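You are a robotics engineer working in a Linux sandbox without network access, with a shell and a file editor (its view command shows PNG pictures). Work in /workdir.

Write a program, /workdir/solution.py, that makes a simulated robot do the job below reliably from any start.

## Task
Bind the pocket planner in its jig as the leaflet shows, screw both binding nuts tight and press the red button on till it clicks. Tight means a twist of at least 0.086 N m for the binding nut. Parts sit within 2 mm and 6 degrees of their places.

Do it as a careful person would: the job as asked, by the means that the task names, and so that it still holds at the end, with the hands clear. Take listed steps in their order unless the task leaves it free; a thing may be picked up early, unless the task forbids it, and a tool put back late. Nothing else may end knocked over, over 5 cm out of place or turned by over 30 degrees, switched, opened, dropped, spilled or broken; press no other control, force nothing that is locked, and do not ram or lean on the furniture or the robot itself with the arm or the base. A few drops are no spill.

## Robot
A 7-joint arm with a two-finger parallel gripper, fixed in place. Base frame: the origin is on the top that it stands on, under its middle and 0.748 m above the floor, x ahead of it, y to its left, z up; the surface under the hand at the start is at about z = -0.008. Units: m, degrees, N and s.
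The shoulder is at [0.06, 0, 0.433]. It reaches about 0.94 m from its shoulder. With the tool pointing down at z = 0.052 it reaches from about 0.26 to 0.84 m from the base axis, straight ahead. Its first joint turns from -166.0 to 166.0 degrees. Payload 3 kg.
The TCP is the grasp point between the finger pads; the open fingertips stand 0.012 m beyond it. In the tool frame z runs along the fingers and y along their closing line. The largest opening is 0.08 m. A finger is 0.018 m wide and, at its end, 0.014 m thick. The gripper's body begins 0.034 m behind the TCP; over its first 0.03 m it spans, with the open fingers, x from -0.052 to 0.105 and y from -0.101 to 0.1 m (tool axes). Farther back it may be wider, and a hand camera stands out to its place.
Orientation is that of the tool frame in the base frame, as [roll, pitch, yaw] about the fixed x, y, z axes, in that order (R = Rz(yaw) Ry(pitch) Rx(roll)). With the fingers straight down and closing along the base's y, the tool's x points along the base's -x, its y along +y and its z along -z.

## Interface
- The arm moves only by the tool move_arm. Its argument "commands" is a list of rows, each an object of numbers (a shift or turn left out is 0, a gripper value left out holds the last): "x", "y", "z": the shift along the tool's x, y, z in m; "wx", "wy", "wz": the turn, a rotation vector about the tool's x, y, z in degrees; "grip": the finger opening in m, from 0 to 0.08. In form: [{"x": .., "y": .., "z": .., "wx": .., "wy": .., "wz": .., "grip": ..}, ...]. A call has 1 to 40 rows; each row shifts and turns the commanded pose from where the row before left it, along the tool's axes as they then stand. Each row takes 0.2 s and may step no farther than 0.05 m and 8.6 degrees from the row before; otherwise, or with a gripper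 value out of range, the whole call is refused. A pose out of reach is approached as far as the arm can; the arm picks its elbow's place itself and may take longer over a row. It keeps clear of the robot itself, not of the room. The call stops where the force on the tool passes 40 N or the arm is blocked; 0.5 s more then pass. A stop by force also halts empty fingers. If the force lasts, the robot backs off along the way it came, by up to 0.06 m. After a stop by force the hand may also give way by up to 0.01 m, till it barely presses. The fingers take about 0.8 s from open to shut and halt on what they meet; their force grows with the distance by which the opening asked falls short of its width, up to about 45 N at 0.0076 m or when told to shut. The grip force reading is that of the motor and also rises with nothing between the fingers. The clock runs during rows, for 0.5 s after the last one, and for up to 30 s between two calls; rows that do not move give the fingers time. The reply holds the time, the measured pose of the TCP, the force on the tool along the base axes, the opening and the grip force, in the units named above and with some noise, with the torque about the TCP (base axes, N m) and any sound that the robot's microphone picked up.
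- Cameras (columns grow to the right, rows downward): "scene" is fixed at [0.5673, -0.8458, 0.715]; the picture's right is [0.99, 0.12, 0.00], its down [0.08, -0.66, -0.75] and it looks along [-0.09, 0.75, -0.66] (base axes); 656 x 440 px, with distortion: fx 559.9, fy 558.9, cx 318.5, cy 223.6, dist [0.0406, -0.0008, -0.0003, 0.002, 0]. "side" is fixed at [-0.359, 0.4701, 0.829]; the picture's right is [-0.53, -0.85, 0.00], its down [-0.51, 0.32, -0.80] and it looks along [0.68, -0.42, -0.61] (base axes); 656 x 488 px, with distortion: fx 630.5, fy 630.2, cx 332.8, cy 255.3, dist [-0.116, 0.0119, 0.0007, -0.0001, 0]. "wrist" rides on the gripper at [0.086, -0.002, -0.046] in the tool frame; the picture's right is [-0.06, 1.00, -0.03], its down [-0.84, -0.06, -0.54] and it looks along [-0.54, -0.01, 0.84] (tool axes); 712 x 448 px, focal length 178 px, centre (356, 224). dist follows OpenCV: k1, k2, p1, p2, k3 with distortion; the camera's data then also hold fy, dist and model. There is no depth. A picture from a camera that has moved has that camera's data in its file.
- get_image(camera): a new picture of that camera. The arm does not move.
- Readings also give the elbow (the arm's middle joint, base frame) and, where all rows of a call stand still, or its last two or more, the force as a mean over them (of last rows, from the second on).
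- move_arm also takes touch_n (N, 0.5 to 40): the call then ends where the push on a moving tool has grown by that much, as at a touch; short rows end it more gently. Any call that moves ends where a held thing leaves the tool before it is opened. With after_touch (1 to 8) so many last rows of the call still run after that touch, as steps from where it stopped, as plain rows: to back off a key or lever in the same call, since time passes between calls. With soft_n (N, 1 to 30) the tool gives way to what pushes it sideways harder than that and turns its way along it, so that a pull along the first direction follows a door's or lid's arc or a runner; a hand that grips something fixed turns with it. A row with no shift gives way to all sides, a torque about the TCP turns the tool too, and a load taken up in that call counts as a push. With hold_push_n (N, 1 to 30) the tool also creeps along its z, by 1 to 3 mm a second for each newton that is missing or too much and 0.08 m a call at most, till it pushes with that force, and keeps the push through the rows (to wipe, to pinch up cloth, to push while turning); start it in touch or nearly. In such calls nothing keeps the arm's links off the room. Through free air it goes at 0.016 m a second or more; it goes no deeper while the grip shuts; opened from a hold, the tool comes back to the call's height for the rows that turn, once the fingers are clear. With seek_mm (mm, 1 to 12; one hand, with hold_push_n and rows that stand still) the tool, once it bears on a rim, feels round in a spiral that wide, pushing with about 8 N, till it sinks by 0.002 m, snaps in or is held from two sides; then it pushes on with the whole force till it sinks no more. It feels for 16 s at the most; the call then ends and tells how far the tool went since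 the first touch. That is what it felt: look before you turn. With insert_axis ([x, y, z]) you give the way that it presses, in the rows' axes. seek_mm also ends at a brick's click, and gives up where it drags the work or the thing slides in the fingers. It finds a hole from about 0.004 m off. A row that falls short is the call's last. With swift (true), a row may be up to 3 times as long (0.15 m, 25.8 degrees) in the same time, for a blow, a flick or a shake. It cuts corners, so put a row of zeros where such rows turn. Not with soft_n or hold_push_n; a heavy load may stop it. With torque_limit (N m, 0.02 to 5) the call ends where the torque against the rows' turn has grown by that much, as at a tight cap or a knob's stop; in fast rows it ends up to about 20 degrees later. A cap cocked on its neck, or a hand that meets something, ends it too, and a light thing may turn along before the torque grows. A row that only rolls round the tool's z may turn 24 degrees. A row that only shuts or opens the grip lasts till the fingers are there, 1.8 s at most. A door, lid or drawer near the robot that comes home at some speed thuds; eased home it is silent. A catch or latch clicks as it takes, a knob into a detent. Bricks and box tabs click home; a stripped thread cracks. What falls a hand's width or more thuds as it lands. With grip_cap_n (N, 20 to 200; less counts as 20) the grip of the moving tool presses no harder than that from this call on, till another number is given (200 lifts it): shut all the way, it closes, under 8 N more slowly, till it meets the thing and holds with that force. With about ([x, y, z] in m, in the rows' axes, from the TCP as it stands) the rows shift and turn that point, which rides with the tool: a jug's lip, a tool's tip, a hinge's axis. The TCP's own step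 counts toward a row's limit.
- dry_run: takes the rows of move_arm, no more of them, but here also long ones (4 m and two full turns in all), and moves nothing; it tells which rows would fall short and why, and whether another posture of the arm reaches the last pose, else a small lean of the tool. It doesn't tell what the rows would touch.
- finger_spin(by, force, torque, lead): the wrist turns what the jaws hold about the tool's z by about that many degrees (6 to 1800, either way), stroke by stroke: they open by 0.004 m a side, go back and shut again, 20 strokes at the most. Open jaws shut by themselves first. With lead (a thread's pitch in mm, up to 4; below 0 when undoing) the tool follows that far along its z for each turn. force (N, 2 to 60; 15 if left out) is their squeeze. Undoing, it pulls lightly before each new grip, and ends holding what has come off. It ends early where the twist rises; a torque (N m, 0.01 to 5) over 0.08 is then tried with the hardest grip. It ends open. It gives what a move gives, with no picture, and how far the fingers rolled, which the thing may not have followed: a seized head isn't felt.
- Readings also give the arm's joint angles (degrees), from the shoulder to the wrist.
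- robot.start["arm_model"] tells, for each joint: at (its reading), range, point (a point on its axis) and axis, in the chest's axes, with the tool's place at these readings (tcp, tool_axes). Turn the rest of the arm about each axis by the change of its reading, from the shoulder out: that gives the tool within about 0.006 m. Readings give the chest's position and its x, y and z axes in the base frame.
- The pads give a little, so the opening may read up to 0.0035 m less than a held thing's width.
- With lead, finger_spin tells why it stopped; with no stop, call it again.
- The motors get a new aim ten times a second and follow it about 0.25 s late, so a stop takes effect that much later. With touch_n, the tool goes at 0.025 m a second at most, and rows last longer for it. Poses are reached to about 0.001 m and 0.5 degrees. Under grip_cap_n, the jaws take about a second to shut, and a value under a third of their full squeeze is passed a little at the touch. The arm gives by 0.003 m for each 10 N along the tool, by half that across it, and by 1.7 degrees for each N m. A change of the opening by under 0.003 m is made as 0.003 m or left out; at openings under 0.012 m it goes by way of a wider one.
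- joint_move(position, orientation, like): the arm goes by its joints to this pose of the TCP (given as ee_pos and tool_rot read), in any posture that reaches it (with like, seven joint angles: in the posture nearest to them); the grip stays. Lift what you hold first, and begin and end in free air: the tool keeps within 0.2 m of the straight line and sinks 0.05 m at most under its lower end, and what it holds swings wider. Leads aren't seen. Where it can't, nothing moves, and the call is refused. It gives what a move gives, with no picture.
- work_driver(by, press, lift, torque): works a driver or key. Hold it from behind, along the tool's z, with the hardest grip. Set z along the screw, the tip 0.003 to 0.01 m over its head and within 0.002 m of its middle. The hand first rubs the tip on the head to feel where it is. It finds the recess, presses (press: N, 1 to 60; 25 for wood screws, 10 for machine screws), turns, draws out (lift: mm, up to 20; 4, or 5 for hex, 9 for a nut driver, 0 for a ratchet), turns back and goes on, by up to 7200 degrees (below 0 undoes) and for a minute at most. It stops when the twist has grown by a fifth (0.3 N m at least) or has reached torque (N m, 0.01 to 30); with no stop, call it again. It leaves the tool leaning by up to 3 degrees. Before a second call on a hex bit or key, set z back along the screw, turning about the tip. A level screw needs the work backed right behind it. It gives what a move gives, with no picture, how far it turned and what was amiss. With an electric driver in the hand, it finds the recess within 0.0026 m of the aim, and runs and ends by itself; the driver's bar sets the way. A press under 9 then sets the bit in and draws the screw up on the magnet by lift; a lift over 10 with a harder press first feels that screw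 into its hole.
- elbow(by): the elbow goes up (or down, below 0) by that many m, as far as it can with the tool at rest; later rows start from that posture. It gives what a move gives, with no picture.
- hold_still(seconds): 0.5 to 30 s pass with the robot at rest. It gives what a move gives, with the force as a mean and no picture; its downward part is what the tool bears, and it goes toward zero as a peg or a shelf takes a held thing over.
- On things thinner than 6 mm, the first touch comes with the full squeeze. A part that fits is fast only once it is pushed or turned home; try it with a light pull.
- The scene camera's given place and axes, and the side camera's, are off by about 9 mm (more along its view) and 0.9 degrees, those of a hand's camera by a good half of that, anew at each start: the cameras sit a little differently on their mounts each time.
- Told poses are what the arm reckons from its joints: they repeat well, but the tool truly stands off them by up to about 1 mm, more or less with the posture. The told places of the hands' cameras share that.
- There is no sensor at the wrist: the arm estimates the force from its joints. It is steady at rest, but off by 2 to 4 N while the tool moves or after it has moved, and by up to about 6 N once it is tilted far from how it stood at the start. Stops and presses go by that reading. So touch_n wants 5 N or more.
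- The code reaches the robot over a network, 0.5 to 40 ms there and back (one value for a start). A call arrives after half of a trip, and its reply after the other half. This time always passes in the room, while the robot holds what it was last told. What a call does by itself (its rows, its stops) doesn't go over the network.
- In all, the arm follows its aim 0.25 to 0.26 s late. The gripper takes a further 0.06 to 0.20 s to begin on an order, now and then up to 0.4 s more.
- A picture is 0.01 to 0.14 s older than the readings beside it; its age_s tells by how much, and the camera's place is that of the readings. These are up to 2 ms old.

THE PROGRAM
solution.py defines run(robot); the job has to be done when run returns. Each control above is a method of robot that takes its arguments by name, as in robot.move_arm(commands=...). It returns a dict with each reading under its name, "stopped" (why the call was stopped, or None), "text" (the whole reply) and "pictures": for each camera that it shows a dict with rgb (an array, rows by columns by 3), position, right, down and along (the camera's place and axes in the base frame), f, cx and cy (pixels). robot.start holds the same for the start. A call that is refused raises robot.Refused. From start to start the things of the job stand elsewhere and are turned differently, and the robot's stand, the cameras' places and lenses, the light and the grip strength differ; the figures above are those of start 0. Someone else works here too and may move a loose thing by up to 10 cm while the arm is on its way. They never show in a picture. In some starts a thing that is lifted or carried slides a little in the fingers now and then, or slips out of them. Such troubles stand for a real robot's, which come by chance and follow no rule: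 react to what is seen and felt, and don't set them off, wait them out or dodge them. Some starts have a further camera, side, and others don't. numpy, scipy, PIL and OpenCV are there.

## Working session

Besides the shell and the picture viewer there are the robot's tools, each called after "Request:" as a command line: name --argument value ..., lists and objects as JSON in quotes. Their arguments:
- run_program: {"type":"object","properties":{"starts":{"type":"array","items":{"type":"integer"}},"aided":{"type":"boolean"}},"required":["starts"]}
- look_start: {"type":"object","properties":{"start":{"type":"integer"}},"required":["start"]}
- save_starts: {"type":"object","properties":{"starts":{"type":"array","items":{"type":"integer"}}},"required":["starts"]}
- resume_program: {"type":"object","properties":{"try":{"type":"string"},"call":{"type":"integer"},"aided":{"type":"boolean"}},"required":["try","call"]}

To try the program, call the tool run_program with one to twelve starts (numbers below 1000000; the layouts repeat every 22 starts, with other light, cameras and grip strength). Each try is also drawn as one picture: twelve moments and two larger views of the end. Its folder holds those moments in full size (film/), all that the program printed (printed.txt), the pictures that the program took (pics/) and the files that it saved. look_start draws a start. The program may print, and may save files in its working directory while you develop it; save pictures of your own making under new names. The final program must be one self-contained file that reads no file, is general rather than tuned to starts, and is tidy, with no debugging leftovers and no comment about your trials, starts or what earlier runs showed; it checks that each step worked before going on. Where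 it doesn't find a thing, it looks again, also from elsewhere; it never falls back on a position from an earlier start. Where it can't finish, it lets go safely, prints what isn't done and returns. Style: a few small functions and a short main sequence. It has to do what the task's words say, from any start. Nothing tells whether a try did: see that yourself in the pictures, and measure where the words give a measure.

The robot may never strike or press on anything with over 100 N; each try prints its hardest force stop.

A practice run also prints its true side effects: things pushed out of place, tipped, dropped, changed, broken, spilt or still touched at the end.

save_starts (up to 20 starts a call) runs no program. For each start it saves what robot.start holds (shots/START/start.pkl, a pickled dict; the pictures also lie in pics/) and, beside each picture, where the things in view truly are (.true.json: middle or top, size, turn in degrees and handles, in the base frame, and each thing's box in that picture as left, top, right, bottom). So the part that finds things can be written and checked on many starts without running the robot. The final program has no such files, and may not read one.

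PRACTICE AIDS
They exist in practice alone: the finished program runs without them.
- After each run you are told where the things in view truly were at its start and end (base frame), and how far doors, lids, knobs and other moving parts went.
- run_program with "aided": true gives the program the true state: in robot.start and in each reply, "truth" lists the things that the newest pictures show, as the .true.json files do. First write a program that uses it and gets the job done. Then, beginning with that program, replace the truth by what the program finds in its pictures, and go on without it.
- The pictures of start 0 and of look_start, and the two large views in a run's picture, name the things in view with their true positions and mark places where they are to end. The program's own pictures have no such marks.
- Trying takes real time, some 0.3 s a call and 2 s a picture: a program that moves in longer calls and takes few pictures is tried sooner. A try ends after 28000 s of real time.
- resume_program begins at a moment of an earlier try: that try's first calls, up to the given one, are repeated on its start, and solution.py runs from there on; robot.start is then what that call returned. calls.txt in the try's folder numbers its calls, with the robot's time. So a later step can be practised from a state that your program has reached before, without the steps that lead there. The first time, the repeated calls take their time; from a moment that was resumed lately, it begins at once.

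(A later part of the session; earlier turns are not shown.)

View /workdir/tmp/a.png

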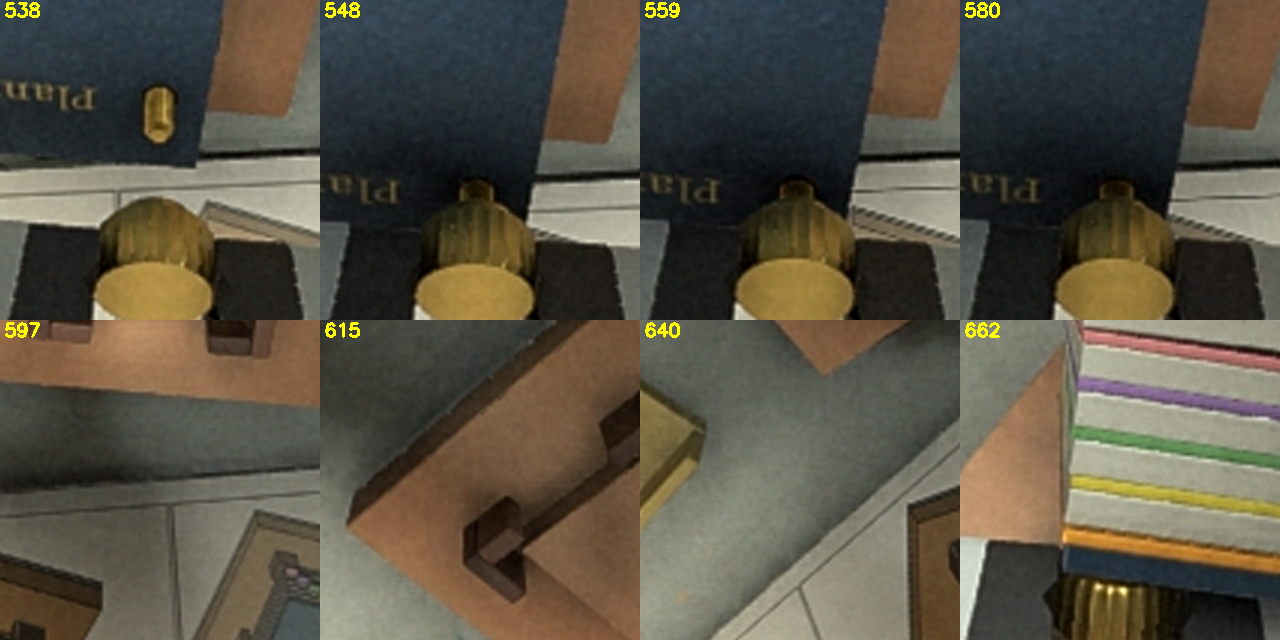

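```bash
cd /workdir && cat src/70_fittings.py
```

```text
# ---------------------------------------------------------------- the nuts and the button

SEARCH_SPOTS = [(0, -0.16), (-0.15, -0.12), (0.15, -0.12), (-0.15, 0), (0.15, 0), (0, 0), (0, -0.28), (-0.3, -0.1), (0.3, -0.1)]
TIPPING_SPOT, WIDER_GAP, PINCH_HEIGHT = (10, -30), (0, -35), 0.002


class Fitter(Handler):
    """Fetches the nuts and the button and fixes them on the stack."""

    def __init__(self, work):
        super().__init__(work)
        self.opening = self.span(17)

    def seek(self, spot):
        """Look at a spot from two sides and note the loose fittings round it; gives the views."""
        work = self.work
        views = work.two_views(spot)
        seen = see_fittings(views, [level_at(spot, work.desk + z * work.mm) for z in (7, 15, 25, 68)], 0.14)
        work.loose = [(colour, pose) for colour, pose in seen if (inv(work.leaflet) @ pose)[2, 3] > 0.008
                      and pose[2, 3] > work.desk - 0.008
                      and all(apart(pose, work.stack_pose(0, other)) > 0.008 for other in work.fitted)
                      ] + [entry for entry in work.loose if apart(entry[1], spot) > 0.1]
        return views

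    def find(self, part):
        """The pose of a loose fitting as seen from close by."""
        work = self.work
        self.arm.grip(0.08)
        spots = [pose for colour, pose in work.loose if colour == part.colour]
        for spot in spots + [work.jig @ shift(x, y) for x, y in SEARCH_SPOTS]:
            for _ in range(3):
                views = self.seek(spot)
                near = [pose for colour, pose in work.loose if colour == part.colour]
                if not near:
                    break
                pose = min(near, key=lambda other: apart(other, spot) > 0.02)
                if apart(pose, spot) < 0.02:
                    say('  found', place(pose) * 1e3, slant(pose), (pose[2, 3] - work.desk) * 1e3)
                    work.loose = [entry for entry in work.loose if entry[1] is not pose]
                    work.see_ground(views)
                    return pose
                spot = pose
        work.slide_tray(2, WIDER_GAP)
        raise Trouble(f"the {part.name} is not to be seen")

    def make_room(self, pose):
        """Slide the small tray off the jig if the fitting lies between them; false if that is of no use."""
        x, y, z = apply(inv(levelled(self.work.trays[2][1])), middle(pose)) / self.work.mm
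        return abs(x) < 80 and 26 < y < 55 and z < 18 and self.work.slide_tray(2, WIDER_GAP)

    def grasps(self, pose):
        """Poses of the tool that pinch a fitting's rim with the fingertips just over what it lies on."""
        lying = abs(pose[2, 2]) < 0.5
        floor = middle(pose)[2] - 0.0083 if lying else min(pose[2, 3], apply(pose, (0, 0, 0.01))[2])
        yaw = bearing(pose[:3, 2]) if lying else heading(self.work.trays[2][1]) + 90
        leans = (-20, -10, 0, 12, 25) if slant(pose) > 45 else (0, 10, -7, 20)
        ways = product(leans, (0, 0.004, -0.004, 0.0065, -0.0065), sorted([*range(-75, 90, 15), 88], key=abs), (0, 180))
        for lean, offset, skew, flip in sorted(ways, key=lambda way: (abs(way[1]) > 0.005, lying * min(way[2] % 90, -way[2] % 90))):
            hand = hand_at([*middle(pose)[:2], floor + 0.008], yaw + skew + flip, lean) @ shift(offset, 0, -0.006)
            yield hand @ shift(z=apply(hand, fingers(0))[..., 2].min() - floor - PINCH_HEIGHT)

    def goals(self, held, spot):
        """Poses of the tool that hold the fitting upright over a spot, or else that tip it over on the cover."""
        work, yaws = self.work, heading(self.work.jig) - 90 + np.array([0, 30, -30, 60, -60, 90, -90, 135, -135])
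        tip = (bearing((-held[2, 2], held[0, 2])) + 135) % 360 - 135
        if abs(tip) < 35:
            hands = [hand_at((0, 0, 0), yaw, tip) for yaw in yaws]
            return [shift(*place(work.stack_pose(POST_TOP + 4, spot)) - place(hand @ held)) @ hand for hand in hands]
        skewed = abs(held[1, 2]) > 0.2
        leans = [tip + rest + short for rest, short in product((-90, 90) if skewed else (0, -90, 90), (0, -10, -18))]
        hands = [hand_at((0, 0, 0), yaw, lean) for lean, yaw in product(leans, yaws) if -35 < lean < 75]
        target, corners = place(work.stack_pose(work.stack, TIPPING_SPOT)), fingers(0).reshape(-1, 3)
        corners = np.vstack([corners, apply(held, prism_corners(rod((0, 0), 7, 0, 10)) * work.mm)])
        return [shift(*target - [*middle(hand @ held)[:2], apply(hand, corners)[:, 2].min()]) @ hand for hand in hands]

    def plan(self, pose, spot):
        """The roomiest grasp with which the arm can take the fitting on, and the goals that go with it."""
        work = self.work
        for rim, hand in product((0.003, 0.001, -0.001, -0.003), self.grasps(pose)):
            tried = any(apart(hand, other) < 0.003 and norm(rotvec(inv(hand) @ other)) % 155 < 25 for other in self.blocked)
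            if not tried and work.has_room(raised(hand, -PINCH_HEIGHT), self.opening, rim):
                goals = [goal for goal in self.goals(inv(hand) @ pose, spot) if work.has_room(goal, self.opening)]
                if goals and work.can_reach(hand) and any(work.can_carry(hand, goal) for goal in goals):
                    say('  plan', rim * 1e3, heading(hand) - heading(work.trays[2][1]), 180 - slant(hand), middle(inv(hand) @ pose)[0] * 1e3)
                    return hand, goals
        self.blocked.clear()
        raise Trouble("there is no room for the fingers")

    def pick(self, part, pose, hand):
        """Feel for what the fitting lies on and pinch it just above that; gives its pose in the tool's frame, or None."""
        arm = self.arm
        self.work.visit(backed(hand, 0.07))
        arm.grip(self.opening)
        arm.settle(raised(hand, 0.035))
        floor = arm.sound(raised(hand, -PINCH_HEIGHT - 0.005))
        higher = 0 if floor is None else floor + PINCH_HEIGHT - hand[2, 3]
        say('    floor', floor is not None, higher * 1e3)
        if higher > 0.0035:
            self.blocked.append(hand)
            arm.try_move(raised(hand, 0.05), step=0.01)
            return None
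        hand, pose = raised(hand, higher), raised(pose, higher)
        if not self.pinch(part, hand, 5, 21):
            return None
        held = inv(arm.pose) @ pose
        return shift(y=-middle(held)[1]) @ held

    def see_held(self, view, part, held):
        """Measure whether the fitting has slid in the fingers; gives how it sits now."""
        found = fit([view], part.model, self.arm.pose @ held, rise=0.0003)
        slide = (inv(self.arm.pose) @ found.pose - held)[0, 3]
        say('    held', place(held) * 1e3, place(inv(self.arm.pose) @ found.pose) * 1e3, found.whole, distinctness([view], part.model, found.pose))
        return shift(slide) @ held if found.whole > 0.5 and abs(slide) > 0.0015 else held

    def fetch(self, part, spot):
        """Bring the fitting upright over a spot of the stack; one that lies otherwise is tipped over first."""
        work = self.work
        for _ in range(10):
            pose = self.find(part)
            work.loose.insert(0, (part.colour, pose))
            if self.make_room(pose):
                continue
            hand, goals = self.plan(pose, spot)
            held = self.pick(part, pose, hand)
            if held is None:
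                continue
            work.loose.pop(0)
            self.arm.move(raised(self.arm.aim, 0.04), step=0.02)
            goal = next((goal for goal in goals if self.arm.reaches(*work.route(self.arm.aim, goal))), None)
            if goal is None:
                self.blocked.append(hand)
                raise Trouble(f"the {part.name} can't be carried like this")
            say('  goal', heading(goal) - heading(work.jig), 180 - slant(goal))
            work.carry(raised(goal, 0.015))
            before, held = work.jig, self.look_down(part, held)
            goal = work.jig @ inv(before) @ goal
            if slant(pose) < 45:
                return goal, held
            self.put_down(raised(goal, -0.002))
            work.loose.insert(0, (part.colour, goal @ held))
        raise Trouble(f"the {part.name} can't be taken")

    def mount(self, part, spot, top):
        """Set the fitting loosely on the post or stud that has its top at this height."""
        work, arm = self.work, self.arm
        goal, held = self.fetch(part, spot)
        for dither in 3 * DITHER[1:5]:
            goal = shift(*dither) @ shift(*place(work.stack_pose(top + 3, spot)) - place(goal @ held)) @ goal
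            arm.settle(goal)
            for stirs in range(3):
                if stirs:
                    arm.stir(raised(goal, arm.pose[2, 3] - goal[2, 3] - 0.001))
                arm.feel(raised(goal, -0.012))
                sunk = top - work.height_of(arm.pose @ held)
                say('    mount', sunk, arm.reply["ft_force"], err(arm.pose, goal))
                if sunk > 1.2:
                    return self.release()
            arm.move(raised(goal, 0.008), step=0.005)
            held = self.look_down(part, held)
        raise Trouble(f"the {part.name} does not go on")

    @patient
    def sits(self, part, spot):
        """Whether the fitting is seen on its post or stud."""
        work = self.work
        self.arm.grip(0.08)
        view = work.view_of(work.jig, heading(work.jig) - 90)
        work.see_jig(view)
        found = fit([view], part.model, work.stack_pose(work.stack + 3, spot), rise=0.003)
        say('    sits', err(found.pose, work.stack_pose(work.stack, spot))[:3], found.whole, distinctness([view], part.model, found.pose))
        return distinctness([view], part.model, found.pose) > 0.7 and apart(found.pose, work.stack_pose(0, spot)) < 0.003

    def proud(self, part, spot):
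        """By how many millimetres the fitting is felt to stand off the cover."""
        top = self.work.stack_pose(self.work.stack + part.model[-1].top, spot)
        gap = (self.work.touch(place(top), heading(self.work.jig) - 90) - top[2, 3]) / self.work.mm
        say('    proud', gap)
        return gap

    @patient
    def tighten(self, post):
        """Spin a nut down its post; true if it stopped at the torque, down on the cover."""
        work, arm = self.work, self.arm
        gap = self.proud(NUT, post)
        hand = hand_at(place(work.stack_pose(work.stack + gap + 2.5, post)) + [0, 0, FINGERTIP], heading(work.jig) - 90)
        arm.grip(self.opening)
        arm.settle(hand)
        tight = any(arm.spin(1800, 0.12) for _ in range(6)) and arm.spin(90, 0.14)
        arm.move(raised(arm.aim, 0.05), step=0.02)
        return tight and self.proud(NUT, post) < 1.5

    @patient
    def press(self, spot):
        """Press on the button with the shut fingertips, harder and harder; true if it clicked."""
        work, arm = self.work, self.arm
        hand = hand_at(place(work.stack_pose(work.stack + 9, spot)) + [0, 0, FINGERTIP], heading(work.jig) - 90)
        arm.grip(0)
        arm.move(raised(hand, 0.05), raised(hand, 0.012))
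        arm.feel(raised(hand, -0.002))
        for _ in range(16):
            if arm.clicks or arm.reply["ft_force"][2] > 33:
                break
            arm.try_move(raised(arm.aim, -0.001), rest=2)
            say('    press', arm.reply["ft_force"], work.height_of(arm.pose))
        arm.move(raised(hand, 0.06), step=0.02)
        return arm.clicks > 0

    def fix(self, part, spot, top, fasten):
        """Set a fitting on its spot and fasten it."""
        self.arm.clicks = 0
        for _ in range(3):
            if not self.sits(part, spot):
                self.persist(part, lambda: self.mount(part, spot, top), lambda: self.sits(part, spot))
            if fasten(spot):
                self.work.fitted.append(spot)
                return self.work.tidy()
        raise Trouble(f"the {part.name} is not fast")
```

```bash
cd /workdir && cat src/60_sheets.py src/90_main.py
```

```text
# ---------------------------------------------------------------- stacking the sheets

# A grasp pinches a width at a spot (in the sheet's millimetres, z from its face), with the hand at three angles.
Grasp = namedtuple("Grasp", "spot width side lean roll")
MARGIN, BITE, AISLE = 0.008, 0.0035, 300


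def grasps(stances, rolls):
    """Ways to pinch a sheet across its width, the plainest first. A stance is an offset and a lean toward one end."""
    ways = {(side, end * offset, -end * lean * side // 90, sign * roll)
            for side, (offset, lean), roll, end, sign in product((-90, 90), stances, rolls, (1, -1), (1, -1))}
    ways = sorted(ways, key=lambda way: (way[0] / 180 + abs(np.array(way[1:])) @ [0.09, 0.14, 0.5], way))
    return [Grasp((0, offset, 0), 56, side, lean, roll) for side, offset, lean, roll in ways]


def handles(view, sheet, pose):
    """Ways to pinch a sheet by a post, by its stud or by its tab."""
    if sheet.model is BACK:
        ways = product((0, 20, -20, 40, -40, 55), range(-180, 180, 45), POSTS)
        return [Grasp((*post, 18), 5, side, lean, 0) for lean, side, post in ways]
    if sheet.model is FRONT:
        return [Grasp((*STUD, 2.5), 6, side, 0, 0) for side in range(-90, 270, 30)]
    ways = product((0, 10, 20), (0, 4, -4), (-90, 90)) if sheet.model is DIVIDER else ()
    return [Grasp((see_tab(view, pose), -60.5, 0), 11, side, -lean * side // 90, roll) for lean, roll, side in ways]


NEAT_STANCES = [(0, 0), (12, 0), (23, 0), (23, 10), (23, 20)]
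NEAT_GRASPS = grasps(NEAT_STANCES, (0, 4, 8))
ROUGH_GRASPS = grasps(NEAT_STANCES + [(42, 0), (42, 10), (42, 20), (42, 35)], (0, 4, 8, 13))
DITHER = np.array([(0, 0), (0, 0), (1, 0), (-0.5, 0.9), (-0.5, -0.9), (0, 0), (-1, 0), (0.5, 0.9), (0.5, -0.9),
                   (1.5, 0.9), (-1.5, 0.9), (0, -1.7), (0, 1.7), (1.5, -0.9), (-1.5, -0.9)]) * 0.0007


class Handler:
    """What the handling of all parts has in common."""

    def __init__(self, work):
        self.work, self.arm, self.origin, self.smooth, self.blocked = work, work.arm, None, True, []

    def span(self, width):
        """The opening with which the fingers go round something of this width."""
        return width * self.work.mm + MARGIN

    def pinch(self, part, hand, narrowest, widest):
        """Go down to the pose by feel and shut the fingers on a part; false if they are blocked."""
        if self.arm.try_move(hand @ shift(z=-0.012), step=0.005, rest=2, touch_n=9):
            self.arm.feel(hand)
        if self.arm.pose[2, 3] - hand[2, 3] > 0.0028:
            say('    blocked', (self.arm.pose[2, 3] - hand[2, 3]) * 1e3)
            self.blocked.append(hand)
            self.arm.try_move(hand @ shift(z=-0.03))
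            return False
        self.origin = self.arm.aim
        if not narrowest < self.arm.grip(0) / self.work.mm < widest:
            self.blocked.append(hand)
            self.arm.grip(widest * self.work.mm)
            raise Trouble(f"the fingers missed the {part.name}")
        self.blocked.clear()
        return True

    def look_down(self, part, held):
        """Measure the held part and the jig, going higher if the jig isn't where it was."""
        for rise in 0.05, 0.12, None:
            view = self.arm.look()
            held = self.see_held(view, part, held)
            if self.work.see_jig(view):
                return held
            if rise:
                self.work.carry(hand_at(place(self.arm.aim) + [0, 0, rise], heading(self.arm.aim), 150 * rise))
        raise Trouble("the jig is not to be seen")

    def put_down(self, hand):
        if apart(self.arm.aim, hand) > 0.003:
            self.work.carry(raised(hand, 0.012))
        self.arm.feel(hand)
        self.release()

    def release(self):
        self.arm.grip(self.arm.reply["opening"] + MARGIN)
        self.arm.try_move(raised(self.arm.aim, 0.045), step=0.02)

    def let_go(self):
        """Lay what is still held back where it came from, or else on what is below it."""
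        for back in True, False:
            with suppress(Trouble):
                if self.arm.holds():
                    self.put_down(self.origin if back and self.origin is not None else raised(self.arm.aim, -0.2))
        self.arm.grip(max(self.arm.reply["opening"], 0.025))

    def persist(self, part, attempt, done):
        """Repeat an attempt until it is found done; a lost part is sought first where the hand last had it."""
        for _ in range(6):
            try:
                say('==', part.name)
                self.origin, self.smooth = None, False
                attempt()
                self.smooth = True
            except Trouble as trouble:
                say('TROUBLE', trouble)
                print(f"{part.name}: {trouble}")
                self.let_go()
            last = level_at(self.arm.pose, self.work.desk + 0.03)
            if done():
                return
            if self.origin is not None:
                self.work.loose.insert(0, (part.colour, last))
        raise Trouble(f"the {part.name} is not in its place")


class Stacker(Handler):
    """Fetches the sheets and lays them in the jig."""

    def __init__(self, work):
        super().__init__(work)
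        self.handles, self.dragged, self.slides = [], [], iter(())

    def may_be(self, view, sheet, expected, pose):
        """Whether the view has the sheet's colour at a pose, and no other sheet is known to lie there."""
        work, (tint, patchy) = self.work, sheet_tint(view, pose)
        others = [other for colour, other in work.loose if other is not expected and colour != "cover" and work.on_riser(other)]
        known = any(apart(pose, other) < 0.01 for other in others) or work.in_stack(pose)
        return patchy < 0.3 and sheet.colour in work.colours_of(tint) and not known and pose[2, 3] > work.desk - 0.02

    def see_standing(self, view, sheet, expected):
        """The pose of a sheet that stands on a long edge near where it is expected, or None."""
        alike, fits = partial(self.may_be, view, sheet, expected), []
        for height in 55, 63, 71:
            edges = search(view, [slab(1.5, 49.7, 0, 0)], level_at(expected, self.work.desk + height * self.work.mm), 0.14, 30)
            guesses = [edge @ turn(y=-tilt) @ shift(-0.028) for edge in both_ways(edges) for tilt in (70, 100)]
            fits += [fit([view], sheet.model[:1], guess, tilt=10, reach=8) for guess in filter(alike, guesses)]
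        found = max((found for found in fits if found.body > 0.8 and alike(found.pose)), key=quality, default=None)
        say('    standing', len(fits), found and (found.body, slant(found.pose)))
        return found and found.pose

    def see_lying(self, view, sheet, expected):
        """The pose of a sheet near where it is expected, be it level or leaning on something, or None."""
        work, alike, fits = self.work, partial(self.may_be, view, sheet, expected), []
        planes = [levelled(expected)] + [level_at(expected, work.desk + z) for z in np.arange(6) * 0.014]
        planes += [level_at(expected, work.desk + 0.02) @ turn(z=heading(work.jig) + yaw) @ turn(y=tilt) @ shift(z=z)
                   for z, tilt, yaw in product((0, 0.02, -0.02, 0.04, -0.04), (22, 45), range(0, 360, 45))]
        for number, plane in enumerate(planes):
            guesses = [expected] * (number == 0) + search(view, PAGE, plane, 0.12, 8)
            for guess in islice(filter(alike, guesses), 3):
                rough = max((fit([view], sheet.model[:1], guess @ turn(*tilt), tilt=15, reach=8)
                             for tilt in ((0, 0), (14, 0), (-14, 0), (0, 14), (0, -14))), key=quality)
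                found = max((fit([view], sheet.model, pose, tilt=10) for pose in both_ways([rough.pose])), key=quality)
                if found.body > 0.55 and found.detail > 0.45 and quality(found) > 1.2 and alike(found.pose):
                    fits.append((quality(found) - 4 * apart(found.pose, expected), found.pose))
            if any(score > 1.55 - 0.012 * number for score, _ in fits):
                break
        say('    recognise', number, sorted({(int(s * 20) * 5, int(apart(p, expected) * 200) * 5, int(slant(p) / 5) * 5) for s, p in fits})[::-1][:3])
        return max(fits, key=lambda entry: entry[0])[1] if fits else None

    def measure(self, view, sheet, expected):
        """The sheet's pose, or None; one that has moved is confirmed in two more views. Maps the ground round it."""
        work, views = self.work, [view]
        pose = self.see_lying(view, sheet, expected)
        if pose is None and (pose := self.see_standing(view, sheet, expected)) is None:
            return None
        if not work.on_riser(pose) or apart(pose, expected) > 0.015:
            views = work.two_views(pose) + views
            others = [pose @ turn(y=180)] if slant(pose) > 72 else [raised(levelled(pose), z) for z in (0, -0.006, 0.006)]
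            guesses = both_ways([pose, *others])
            found = max((fit(views, sheet.model, guess, tilt=15, reach=8) for guess in guesses), key=quality)
            say('    measure', err(found.pose, pose), found.body, found.detail)
            if quality(found) < 1.15:
                return None
            pose = found.pose
        taken = min(work.loose, key=lambda entry: (entry[0] != sheet.colour, apart(entry[1], pose)))
        work.loose = [entry for entry in work.loose if entry is not taken]
        work.see_ground([view.without([(sheet.model, pose)]) for view in views])
        self.handles = handles(views[0], sheet, pose)
        return pose

    def find(self, sheet):
        """Look for a sheet where its kind was last seen, and over the whole desk if it isn't there."""
        work = self.work
        self.arm.grip(0.08)
        last = [entry for entry in work.loose if entry[0] == sheet.colour][:1]
        for swing, side in (0, 60), (10, -60), (None, 120):
            for expected in [pose for colour, pose in work.loose if colour == sheet.colour]:
                for yaw in None, azimuth(expected) + side:
                    if (pose := self.measure(work.view_of(expected, yaw), sheet, expected)) is not None:
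                        return pose
            if swing is not None:
                seen = work.sheets_in(work.overview(swing))
                work.loose = [(colour, found.pose) for found, tint in seen for colour in work.colours_of(tint)] + last
        raise Trouble(f"the {sheet.name} is not to be seen")

    def hand_for(self, sheet, pose, grasp):
        """The tool's pose for a grasp, with the shallower finger reaching BITE below its spot."""
        mm = self.work.mm
        hand = (pose @ shift(*np.add(grasp.spot, (0, 0, sheet.model[0].top)) * mm) @ turn(z=grasp.side) @ DOWN
                @ turn(y=grasp.lean) @ turn(x=grasp.roll) @ shift(z=-FINGERTIP))
        return raised(hand, abs(pose[:3, 2] @ hand[:3, :2]) @ [0.006, -grasp.width * mm / 2] - BITE)

    def bites(self, sheet, pose, grasp, hand):
        """Whether what the sheet lies on lets the fingers down far enough."""
        corners = np.vstack([prism_corners(prism) for prism in sheet.model]) * self.work.mm
        lifted = self.work.ground.gaps(pose, corners[:4]).min() > 0.004
        floor = apply(pose, corners)[:, 2].min() - 0.007 * lifted
        bite = BITE + apply(hand, fingers(self.span(grasp.width)))[..., 2].min() - floor
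        return bite > (0.0022 if grasp.roll else 0.0012) and apply(inv(hand) @ pose, corners)[:, 2].min() > -0.036

    def plan(self, sheet, pose, rims=(0.002, -0.001)):
        """A grasp, roomy if possible, that takes the sheet to the jig or else to a free riser; gives the riser too."""
        work, free = self.work, both_ways(self.work.free_risers())
        neat = [grasp for grasp in NEAT_GRASPS if abs(grasp.roll) < 5 or work.stack < 10]
        for (choices, risers), rim in product(((neat, [None]), (ROUGH_GRASPS + self.handles, free)), rims):
            for grasp in choices:
                hand, opening = self.hand_for(sheet, pose, grasp), self.span(grasp.width)
                if (all(apart(hand, other) > 0.03 for other in self.blocked) and work.has_room(hand, opening, rim)
                        and self.bites(sheet, pose, grasp, hand) and work.can_reach(hand)):
                    for riser in risers:
                        goal = (work.stack_pose(work.stack) if riser is None else riser) @ inv(pose) @ hand
                        at_ease = riser is not None or handy(goal @ turn(0.6 * grasp.roll, 0.6 * grasp.lean))
                        if at_ease and work.has_room(goal, opening) and work.can_carry(hand, goal):
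                            say('  plan', grasp, rim * 1e3, 'r', distance(pose), 'tilt', np.degrees(pose[2, :2]), 'z', (pose[2, 3] - self.work.desk) / self.work.mm, '' if riser is None else 'ROUGH')
                            return grasp, riser
        return None

    def pick(self, sheet, pose, grasp):
        """Pinch the sheet after a last look at it; gives its pose in the tool's frame, or None if blocked."""
        hand = self.hand_for(sheet, pose, grasp)
        self.work.visit(hand @ shift(*place(inv(hand) @ backed(hand, 0.045)) * [1, 0, 1]))
        self.arm.grip(self.span(grasp.width))
        found = fit([self.arm.look()], sheet.model, pose, rise=0.002, tilt=2)
        say('    hover', err(found.pose, pose), found.body, found.detail)
        if found.body < 0.6:
            self.blocked.append(hand)
        elif self.pinch(sheet, self.hand_for(sheet, found.pose, grasp), 0.88 * grasp.width - 3.4, grasp.width + 6):
            return inv(self.arm.pose) @ found.pose
        return None

    def make_room(self, pose, way):
        """Slide a tray some way off the jig if the sheet lies between them; false if that is of no use."""
        work = self.work
        index = min((0, 1), key=lambda index: apart(work.trays[index][1], pose))
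        on_tray, on_jig = ((inv(levelled(thing)) @ pose)[0, 3] / work.mm for thing in (work.trays[index][1], work.jig))
        return abs(on_tray) > 105 and 55 < abs(on_jig) < AISLE - abs(on_tray) and work.slide_tray(index, (-np.sign(on_tray) * way, 0))

    def way_out(self, sheet, pose):
        """The first drag toward a place where the sheet can be pinched; not one that has been to no avail."""
        work = self.work
        vain = [drag for drag, start in self.dragged if in_vain(drag, start, pose)]

        def possible(drag):
            return (all(norm(unit(np.r_[drag.pull, drag.spin]) - unit(np.r_[other.pull, other.spin])) > 0.1 for other in vain)
                    and (sheet.model is not BACK or drag.press[0] > 0 or not drag.press[1])
                    and any(work.strokes(raised(pose, sheet.model[0].top * work.mm), drag)))

        for rim in 0.004, 0.001:
            for goal, drag in chain(work.ground.swivels(pose, possible), islice(work.ground.drags(pose, possible), 400)):
                if (drag.spin or apart(goal, pose) > 0.009 * max(len(vain), 1)) and self.plan(sheet, goal, [rim]):
                    say('  drag', tuple(drag), 'to', err(goal, levelled(pose)), 'tilt', np.degrees(pose[2, :2]), 'z', (pose[2, 3] - self.work.desk) / self.work.mm)
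                    self.dragged.append((drag, pose))
                    return drag
        self.blocked.clear()
        self.dragged.clear()
        raise Trouble(f"the {sheet.name} is hemmed in")

    def free(self, sheet, pose):
        """Lay flat a sheet that can't be pinched, or make room round it, or drag it to where there is some."""
        self.work.note_homes()
        if slant(pose) > 72:
            self.work.topple(pose)
        elif (way := next(self.slides, 0)) and self.make_room(pose, way):
            self.dragged.clear()
        else:
            self.work.drag(raised(pose, sheet.model[0].top * self.work.mm), self.way_out(sheet, pose))

    def see_held(self, view, sheet, held):
        """Measure anew how the sheet sits in the fingers, and blot it out of the view."""
        hand = self.arm.pose
        found = fit([view], sheet.model, hand @ held, tilt=5)
        for slide, dip in product((0, 0.008, -0.008), (0, 12, -12, 24, -24)) if found.body < 0.8 else ():
            other = fit([view], sheet.model, hand @ shift(slide) @ turn(y=dip) @ held, tilt=15, reach=12)
            edge_on = (inv(other.pose) @ view.pose)[2, 3] < 0.016
            if other.body > max(found.body + 0.1, 0.75) and abs(other.pose[:3, 0] @ hand[:3, 1]) > 0.96 and not edge_on:
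                found = other
        say('    held', err(inv(hand) @ found.pose, held), found.body, found.detail)
        if found.body < 0.4:
            raise Trouble(f"the {sheet.name} is not seen in the fingers")
        for prism in slab(28, 59, 0, sheet.model[0].top), *sheet.model:
            view.paint(view.hidden, apply(found.pose, prism_corners(prism) * self.work.mm), 5)
        return inv(hand) @ found.pose

    def fetch(self, sheet):
        """Get the sheet into a neat grasp; if it lies awkwardly, by way of a free riser or after dragging it."""
        work = self.work
        for _ in range(8):
            pose = self.find(sheet)
            work.loose.insert(0, (sheet.colour, pose))
            grasp, riser = self.plan(sheet, pose) or (None, None)
            if grasp is None:
                self.free(sheet, pose)
            elif (held := self.pick(sheet, pose, grasp)) is not None:
                work.loose.pop(0)
                if riser is None:
                    return held
                self.arm.move(raised(self.arm.aim, 0.012), backed(self.arm.aim, 0.035))
                self.put_down(riser @ inv(self.see_held(self.arm.look(), sheet, held)))
                work.loose.insert(0, (sheet.colour, riser))
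        raise Trouble(f"the {sheet.name} can't be taken")

    def line_up(self, sheet, held, height, dither):
        """Hold the sheet level and exactly over its place; gives how it sits in the fingers."""
        for _ in range(4):
            self.arm.settle(shift(*dither) @ self.work.stack_pose(height) @ inv(held))
            held = self.look_down(sheet, held)
            miss = inv(shift(*dither) @ self.work.stack_pose(height)) @ self.arm.pose @ held
            say('    lined', err(miss, np.eye(4)))
            if norm(place(miss)[:2]) < 0.0005 and norm(rotvec(miss)) < 1:
                break
        return held

    def lower(self, held):
        """Lower the sheet to the stack, easing it past the guides and the posts' shoulders; false if it is blocked."""
        work, arm = self.work, self.arm
        tips = apply(arm.pose, fingers(arm.reply["opening"])[:, ::4].reshape(-1, 3))[:, 2].min()
        bottom = min((arm.pose @ held)[2, 3], tips if work.stack else tips + 0.007)
        goal = raised(arm.aim, work.stack_pose(work.stack + 0.3)[2, 3] - bottom)
        for _ in range(5):
            arm.feel(goal)
            left, height = arm.pose[2, 3] - goal[2, 3], work.height_of(arm.pose @ held)
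            say('    lower left', left * 1e3, 'height', height)
            if left < (0.0023 if work.stack else 0.0008) and height < POST_SHOULDER - 1.1:
                return True
            if height > POST_TOP - 4:
                return False
            arm.stir(raised(goal, max(left - 0.001, 0)))
        return left < 0.0023

    def lay(self, sheet, held):
        """Carry the sheet to the jig and lower it between the guides or onto the posts."""
        entry = POST_TOP if self.work.stack else GUIDE_TOP
        self.work.carry(self.work.stack_pose(60) @ inv(held))
        held = self.look_down(sheet, held)
        self.work.carry(self.work.stack_pose(60) @ inv(held))
        for dither in DITHER:
            held = self.line_up(sheet, held, entry + 4, dither)
            above = self.arm.aim
            if self.lower(held):
                held = self.see_held(self.arm.look(), sheet, held)
                miss = inv(self.work.stack_pose(self.work.stack)) @ self.arm.pose @ held
                say('    down', err(miss, np.eye(4)))
                if slant(miss) < (3 if self.work.stack else 1.7):
                    return self.release()
            self.arm.move(raised(self.arm.aim, above[2, 3] - self.arm.aim[2, 3]), step=0.005)
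        raise Trouble(f"the {sheet.name} does not go into its place")

    @patient
    def check(self, sheet):
        """Whether the sheet lies flat in its place; notes where the posts stand in the jig."""
        work, top = self.work, self.work.stack + sheet.model[0].top
        view = work.view_of(work.jig, heading(work.jig) - 90)
        work.see_jig(view)
        found = fit([view], sheet.model, work.stack_pose(work.stack), tilt=5, reach=4)
        miss = inv(work.stack_pose(work.stack)) @ found.pose
        standing = fit([view], posts(top), work.stack_pose(0), rise=0, reach=2)
        say('    check', err(miss, np.eye(4)), found.body, found.detail, np.sort([norm(t - sheet_tint(view, found.pose)[0]) for t in work.tints.values()])[:2], 'posts', err(standing.pose, work.jig)[[0, 1, 5]], standing.body, standing.detail)
        colours = work.colours_of(sheet_tint(view, found.pose)[0])
        say('    colours', colours)
        if found.body < 0.78 or norm(place(miss)[:2]) > 0.004 or abs(heading(miss)) > 3:
            return False
        if sheet.colour not in colours and not self.smooth:
            return False
        if top < 24 and standing.detail > 0.45 and apart(standing.pose, work.jig) < 0.0013:
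            change, trust = inv(work.stack_pose(0)) @ standing.pose, 0.4 if work.stack else 1
            work.seat = work.seat @ shift(*trust * place(change)) @ turn(z=trust * heading(change))
        if self.smooth and sheet.colour in colours and miss[2, 3] < 0.002 and slant(miss) < 2:
            return True
        spot = work.stack_pose(top) @ shift(-0.012)
        felt = (work.touch(place(spot), heading(self.arm.aim), rub=True) - spot[2, 3]) / work.mm
        say('    tamp', felt)
        return -0.8 - 0.3 * sheet.model[0].top < felt < 1.5

    def add(self, sheet):
        self.slides = iter((40, 40, 40, 70, 70, 70))
        self.persist(sheet, lambda: self.lay(sheet, self.fetch(sheet)), lambda: self.check(sheet))
        self.work.stack += sheet.model[0].top
        self.work.tidy()


# ---------------------------------------------------------------- the job

def steps(work, order):
    """The names and actions of the job's steps, for this order of the dividers."""
    stacker, fitter = Stacker(work), Fitter(work)
    sheets = [Part("back cover", "cover", BACK)]
    for colour in order:
        sheets += [Part("page block", "page", PAGE), Part(f"{colour} divider", colour, DIVIDER)]
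    for sheet in sheets + [Part("front cover", "cover", FRONT)]:
        yield sheet.name, partial(stacker.add, sheet)
    for post in POSTS:
        yield NUT.name, partial(fitter.fix, NUT, post, POST_TOP, fitter.tighten)
    yield BUTTON.name, partial(fitter.fix, BUTTON, STUD, STUD_TOP, fitter.press)


def run(robot):
    arm = Arm(robot)
    work, to_do = Workplace(arm), [("the whole job", None)]
    try:
        to_do = list(steps(work, work.survey()))
        while to_do:
            to_do[0][1]()
            to_do.pop(0)
            say('STATE' if len(to_do) == 3 else 'st', repr([a.tolist() for a in (work.jig, work.leaflet, work.seat, work.arm.calibration.mount)] + [float(work.mm), work.stack]))
        print("The planner is bound.")
    except (Trouble, robot.Refused) as trouble:
        print(f"Stopped, because {trouble}. Not done:", ", ".join(name for name, _ in to_do))
    with suppress(Trouble, robot.Refused):
        arm.grip(max(arm.reply["opening"], 0.03))
        arm.move(raised(arm.aim, 0.04), aloft(raised(arm.aim, 0.04)))
```

```bash
cd /workdir && cat src/10_head.py src/20_models.py src/40_arm.py
```

```text
"""Bind the pocket planner: stack it in the jig, screw on the nuts, press on the button.

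Every part is measured by fitting the edges of a small model to the hand camera's pictures.
Poses are 4 x 4 matrices in metres. Models are in nominal millimetres, with z up from the
part's underside; their true scale is measured together with the camera's mount.
"""
from collections import namedtuple
from contextlib import suppress
from copy import copy
from functools import cache, partial
from heapq import heappop, heappush
from itertools import chain, islice, product

import cv2
import numpy as np
from numpy.linalg import inv, norm
from scipy.optimize import linear_sum_assignment, minimize
from scipy.spatial.transform import Rotation


class Trouble(Exception):
    """A step did not work."""


# ---------------------------------------------------------------- geometry

def shift(x=0.0, y=0.0, z=0.0):
    pose = np.eye(4)
    pose[:3, 3] = x, y, z
    return pose


def turn(x=0.0, y=0.0, z=0.0):
    """The turn by a rotation vector in degrees."""
    pose = np.eye(4)
    pose[:3, :3] = cv2.Rodrigues(np.radians([x, y, z]))[0]
    return pose


def scaled(size):
    return np.diag([size, size, size, 1])


def apply(pose, points):
    return np.asarray(points, float) @ pose[:3, :3].T + pose[:3, 3]


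def place(pose):
    return pose[:3, 3]


def rotvec(pose):
    return Rotation.from_matrix(pose[:3, :3]).as_rotvec(degrees=True)


def bearing(vector):
    return np.degrees(np.arctan2(vector[1], vector[0]))


def heading(pose):
    return bearing(pose[:2, 0])


def unit(vectors):
    return vectors / (norm(vectors, axis=-1, keepdims=True) + 1e-12)


def at_height(points, z):
    return np.column_stack([points, np.full(len(points), z)])


def levelled(pose):
    return shift(*place(pose)) @ turn(z=heading(pose))


def level_at(pose, z):
    """The level plane at this height, with its origin over or under the pose."""
    return shift(*place(pose)[:2], z)


def slant(pose):
    return np.degrees(np.arccos(np.clip(pose[2, 2], -1, 1)))


def apart(first, second):
    """The level distance between two poses."""
    return norm((place(first) - place(second))[:2])


def both_ways(poses):
    return [pose @ turn(z=flip) for pose in poses for flip in (0, 180)]


def facing(pose, other):
    """The pose turned round if that makes it head more like the other."""
    return max(both_ways([pose]), key=lambda way: way[:3, 0] @ other[:3, 0])


def match(pattern, spots):
    """The level pose, with scale, that lays most points of a pattern on the spots."""
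    pattern, spots = pattern[:, :2] @ [1, 1j], spots[:, :2] @ [1, 1j]
    spin, centre = 1, spots.mean()
    for _ in range(8):
        gaps = abs(spin * pattern[:, None] + centre - spots)
        rows, columns = linear_sum_assignment(gaps ** 2)
        spin, centre = np.polyfit(pattern[rows], spots[columns], 1, w=1 / np.hypot(gaps[rows, columns], 0.008))
    return shift(centre.real, centre.imag) @ turn(z=np.angle(spin, True)) @ scaled(abs(spin))


def raised(pose, height):
    return shift(z=height) @ pose


def spun(pose, angle):
    """The pose turned about the upright through itself."""
    return shift(*place(pose)) @ turn(z=angle) @ shift(*-place(pose)) @ pose


# ---------------------------------------------------------------- models

Prism = namedtuple("Prism", "outline bottom top solid", defaults=[True])
Part = namedtuple("Part", "name colour model")


def slab(half_x, half_y, bottom, top, centre=(0, 0)):
    return Prism(centre + np.array([(-1, -1), (1, -1), (1, 1), (-1, 1)]) * [half_x, half_y], bottom, top)


def rod(centre, radius, bottom, top):
    angles = np.radians(np.arange(0, 360, 15))
    return Prism(centre + radius * np.c_[np.cos(angles), np.sin(angles)], bottom, top)


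def hole(centre, radius, top):
    return Prism(rod(centre, radius, 0, 0).outline[::-1], 0, top, False)


def punched(thickness):
    return [slab(27.75, 49.7, 0, thickness)] + [hole(post, 3.35, thickness) for post in POSTS]


def posts(bottom):
    return [prism for post in POSTS for prism in (rod(post, 2.48, bottom, 40.9), rod(post, 1.46, POST_TOP, POST_TOP))]


def guide(side_x, side_y):
    corner = [(28.9, 37), (34.4, 37), (34.4, 56.4), (17, 56.4), (17, 50.9), (28.9, 50.9)]
    return Prism((np.array(corner) * [side_x, side_y])[::side_x * side_y], -8, 5)


def middle(fitting):
    """The middle of a nut or button at this pose."""
    return apply(fitting, (0, 0, 0.006))


def tray(half_x, half_y, wall):
    return [slab(half_x, half_y, 0, 8), slab(half_x, 2.5, 8, wall, (0, half_y - 2.5))]


RISERS = list(product((-90, 0, 90), (-72, 72)))
TRAY, SMALL_TRAY = tray(132.5, 142.5, 33) + [slab(16, 36, 8, 16, riser) for riser in RISERS], tray(70, 24.5, 26)
POSTS, STUD = [(-19, 30), (-19, -30)], (12, 0)
GUIDE_TOP, POST_SHOULDER, POST_TOP, STUD_TOP = 5, 33.4, 42.2, 37
JIG = [slab(59.55, 79.6, -25.3, -8.15), slab(22.7, 44.7, -8, 0)] + [guide(*s) for s in product((1, -1), (1, -1))]
BACK = [slab(27.75, 49.7, 0, 3)] + posts(3)
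FRONT = punched(3) + [rod(STUD, 3, 3, 6.5)]
PAGE, DIVIDER = punched(4), punched(1.5)
NUT = Part("binding nut", "brass", [hole((0, 0), 2.3, 0), rod((0, 0), 4.6, 0, 4), rod((0, 0), 8.3, 4, 10.9)])
BUTTON = Part("button", "red", [hole((0, 0), 3.2, 0), rod((0, 0), 7.9, 0, 7), rod((0, 0), 6.5, 9, 9)])

# Rough tints: log of red / green, log of blue / green, a quarter of the log of brightness.
TINTS = {"cover": (-0.3, 0.3, -0.55), "page": (0.1, -0.1, -0.05), "pink": (1.05, 0.2, -0.1),
         "purple": (0.65, 0.8, -0.2), "green": (-0.6, -1.1, -0.2), "yellow": (0.3, -1.8, -0.1),
         "orange": (1.0, -1.45, -0.1)}
DIVIDERS = list(TINTS)[2:]
# The directions of those tints, in degrees, as the leaflet prints them.
INKS = {"pink": 16, "purple": 59, "green": -124, "yellow": -77, "orange": -40, "cover": 110}


# ---------------------------------------------------------------- moving

SHOULDER = np.array([0.06, 0, 0.433])
STAND_MIDDLE, STAND_HALF = (0, 0.042, 0), (0.137, 0.16, 0.087)
DOWN = turn(x=180)
FINGERTIP = 0.012
PALM = np.array(list(product((-0.025, 0.02), (-0.1, 0, 0.1), (-0.034, -0.064))))
BODY = np.array([*PALM, *product((-0.052, 0.105), (-0.025, 0.025), (-0.034, -0.064)),
                 *product((-0.05, 0.05), (-0.05, 0.05), (-0.15, -0.27))])


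def hand_at(position, yaw, lean=0.0):
    """The tool pointing down with its camera toward `yaw`; a positive lean raises the camera."""
    return shift(*position) @ turn(z=yaw) @ DOWN @ turn(y=lean)


def azimuth(pose):
    return bearing(place(pose) - SHOULDER)


def distance(pose):
    return apart(pose, shift(*SHOULDER))


def polar(angle, radius, z):
    return np.array([SHOULDER[0] + radius * np.cos(np.radians(angle)), radius * np.sin(np.radians(angle)), z])


def within(pose, near, far):
    """The pose moved toward or away from the robot until its distance is in this range."""
    spot = polar(azimuth(pose), np.clip(distance(pose), near, far), pose[2, 3])
    return shift(*spot - place(pose)) @ pose


def handy(hand):
    """Whether the hand is off the robot's stand, with the arm neither overstretched nor so folded that its wrist flips."""
    x, y, z = apply(inv(hand), SHOULDER)
    out, down = np.hypot(x, y) - 0.088, -z - 0.207
    on_stand = (abs(apply(hand, BODY) - STAND_MIDDLE) < STAND_HALF).all(1).any()
    return 0.238 < np.hypot(out, down) < 0.718 and out > 0.76 * down and not on_stand


def strain(hand):
    """By how many centimetres the wrist is nearer to the robot or farther from it than is comfortable."""
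    return max(round(100 * abs(distance(hand @ shift(z=-0.2)) - 0.52)) - 22, 0)


def fingers(opening):
    """The corners of both fingers in the tool's frame."""
    section = [(0, FINGERTIP), (0.014, FINGERTIP), (0, -0.04), (0.028, -0.04)]
    return np.array([[(x, side * (opening / 2 + y), z) for x in (-0.009, 0.009) for y, z in section]
                     for side in (1, -1)])


@cache
def underside(opening, rim):
    """Points under the palm, the camera and the fingers, each made wider by the rim."""
    boxes = [(-0.025, 0.02, 0, 0.1, -0.027), (-0.052, 0.105, 0, 0.025, -0.027)]
    boxes += [(-0.009, 0.009, opening / 2, opening / 2 + 0.0165 - 0.27 * z, z) for z in FINGERTIP - 0.008 * np.arange(5)]
    return np.array([(x, side * y, z) for x0, x1, y0, y1, z in boxes for side in (1, -1)
                     for x in np.linspace(x0 - rim, x1 + rim, int((x1 - x0) / 0.004) + 3)
                     for y in np.linspace(y0 - rim, y1 + rim, int((y1 - y0) / 0.004) + 3)])


class Arm:
    """The robot's controls, worked by poses in the base frame."""

    def __init__(self, robot):
        self.robot, self.reply, self.calibration = robot, robot.start, Calibration()
        self.aim, self.clicks = self.pose, 0

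    @property
    def pose(self):
        angles = Rotation.from_euler("xyz", self.reply["tool_rot"], degrees=True)
        return shift(*self.reply["ee_pos"]) @ turn(*angles.as_rotvec(degrees=True))

    @property
    def twisted(self):
        """Whether the forearm has rolled so far that the arm may lurch."""
        return abs(self.reply["joint angles"][4]) > 60

    def path(self, goals, step=0.04, twist=8):
        """Poses along straight lines through the goals, turning the way that the wrist has room."""
        path, wrist = [self.aim], self.reply["joint angles"][6]
        for goal in goals:
            start = path[-1]
            spin = (heading(goal) - heading(start) + 180) % 360 - 180
            wrist += azimuth(goal) - azimuth(start)
            if not -225 < wrist - spin < 135:
                spin += 360 * np.sign(wrist - spin)
            wrist -= spin
            way, rest = place(goal) - place(start), rotvec(inv(turn(z=spin) @ start) @ goal)
            count = int(max(norm(way) / step, (abs(spin) + norm(rest)) / twist) + 0.999)
            path += [shift(*t * way) @ spun(start, t * spin) @ turn(*t * rest) for t in np.arange(1, count + 1) / count]
        return path

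    def rows(self, goals, step, twist):
        path = self.path(goals, step, twist)
        steps = [inv(a) @ b for a, b in zip(path, path[1:])]
        return [dict(zip(("x", "y", "z", "wx", "wy", "wz"), map(float, [*place(s), *rotvec(s)]))) for s in steps]

    def send(self, rows, **options):
        self.reply = self.robot.move_arm(commands=rows, **options)
        self.clicks += any(sound in str(self.reply.get("heard")) for sound in ("click", "snap"))
        if self.reply["stopped"]:
            self.aim = self.pose
            if "left the tool" in self.reply["stopped"]:
                raise Trouble("it slipped out of the fingers")
        return not self.reply["stopped"]

    def try_move(self, *goals, step=0.04, twist=8, rest=0, **options):
        """Go through the goals; false if something stopped the tool on its way."""
        rows = self.rows(goals, step, twist) + [{"x": 0}] * rest
        if not all(self.send(rows[first:first + 40], **options) for first in range(0, len(rows), 40)):
            return False
        self.aim = goals[-1]
        return True

    def move(self, *goals, **options):
        """Go through the goals in free air and come to rest."""
        arrived = self.try_move(*goals, rest=2, **options)
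        miss = inv(self.aim) @ self.pose
        if not arrived or norm(place(miss)) > 0.006 or norm(rotvec(miss)) > 4:
            self.aim = self.pose
            raise Trouble(self.reply["stopped"] or "the arm fell short")

    def descend(self, *goals, legs=1):
        """Go through the goals, slowly and with an eye on the force on the last legs."""
        self.move(*goals[:-legs])
        if norm(self.aim - goals[-1]) > 1e-6:
            self.move(*goals[-legs:], step=0.005, touch_n=12)

    def pose_joints(self, goal, posture):
        """Go to the goal by the joints; false if there is no way."""
        angles = Rotation.from_matrix(goal[:3, :3]).as_euler("xyz", degrees=True).tolist()
        try:
            self.reply = self.robot.joint_move(position=place(goal).tolist(), orientation=angles, like=posture.tolist())
        except self.robot.Refused:
            say('Refused swing', self.reply["joint angles"])
            return False
        self.aim = self.pose if self.reply["stopped"] else goal
        if self.reply["stopped"]:
            raise Trouble(self.reply["stopped"])
        return True

    def swing(self, goal):
        """Go to the goal with the elbow up and the hand turned as far as the wrist allows, by stages if need be."""
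        wrist = (azimuth(goal) - heading(goal) + 405) % 360 - 225
        for _ in range(3):
            posture = np.array([azimuth(goal), 20, 0, 130, 0, 40, np.clip(wrist, -195, 105)])
            if not self.pose_joints(spun(goal, wrist - posture[6]), posture):
                self.pose_joints(self.aim, (np.r_[azimuth(self.aim), posture[1:]] + self.reply["joint angles"]) / 2)
            elif len(self.path([goal], twist=180)) > 2:
                wrist -= 360 * np.sign(wrist)
            else:
                return
            say('staged', self.reply["joint angles"])
        self.move(goal)

    def feel(self, goal, force=5):
        """Creep toward the goal; false if the tool met something first."""
        return self.try_move(goal, step=0.0012, rest=1, touch_n=force)

    def sound(self, goal):
        """The height at which the tool meets something, or None. It feels twice, since joint friction can feign a touch."""
        for _ in range(5):
            height = self.pose[2, 3]
            if self.feel(goal):
                return None
            if height - self.pose[2, 3] < 0.001:
                break
        say('    sound', _, (height - self.pose[2, 3]) * 1e3)
        return height

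    def reaches(self, *goals):
        return "fall short" not in self.robot.dry_run(commands=self.rows(goals, 0.2, 30))["text"]

    def settle(self, goal):
        """Come down onto the goal from just above it until friction in the joints leaves little error."""
        lead = np.zeros(3)
        for _ in range(5):
            aim = shift(*lead[:2]) @ spun(goal, lead[2])
            self.move(raised(aim, 0.008), aim)
            error = np.r_[(place(self.pose) - place(goal))[:2], rotvec(self.pose @ inv(goal))[2]]
            say('      settle', error * [1e3, 1e3, 1])
            if norm(error[:2]) < 0.00035 and abs(error[2]) < 0.3:
                return
            lead -= 0.6 * error

    def stir(self, centre, radius=0.0024):
        """Circle round `centre` in a shrinking spiral."""
        radii = np.linspace(radius, radius / 4, 18)
        self.try_move(centre, *[shift(r * np.cos(k), r * np.sin(k)) @ centre for k, r in enumerate(radii)], centre)

    def grip(self, opening, force=20):
        self.send([{"grip": float(np.clip(opening, 0, 0.08))}], grip_cap_n=force)
        return self.reply["opening"]

    def spin(self, angle, torque):
        """Screw a nut on by this angle at the most; true if it resisted with the torque."""
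        self.reply = self.robot.finger_spin(by=angle, force=15, torque=torque, lead=0.8)
        self.aim = self.pose
        say('    spin', self.reply.get("fingers rolled"), self.reply["opening"], self.reply["joint angles"], self.reply["text"][-60:].replace("\n", " "))
        return "torque asked for" in str(self.reply["stopped"])

    def holds(self):
        """Whether the fingers squeeze something, once everything has come to rest."""
        self.reply = self.robot.hold_still(seconds=1.5)
        return self.reply["opening"] > 0.0015 and self.reply["gripper_force"] > 8

    def look(self):
        """A picture from the hand camera."""
        blocks = [apply(self.pose, block) for block in (*fingers(self.reply["opening"]), PALM[::2])]
        return View(self.robot.get_image(camera="wrist")["pictures"]["wrist"], self.calibration, blocks)
```

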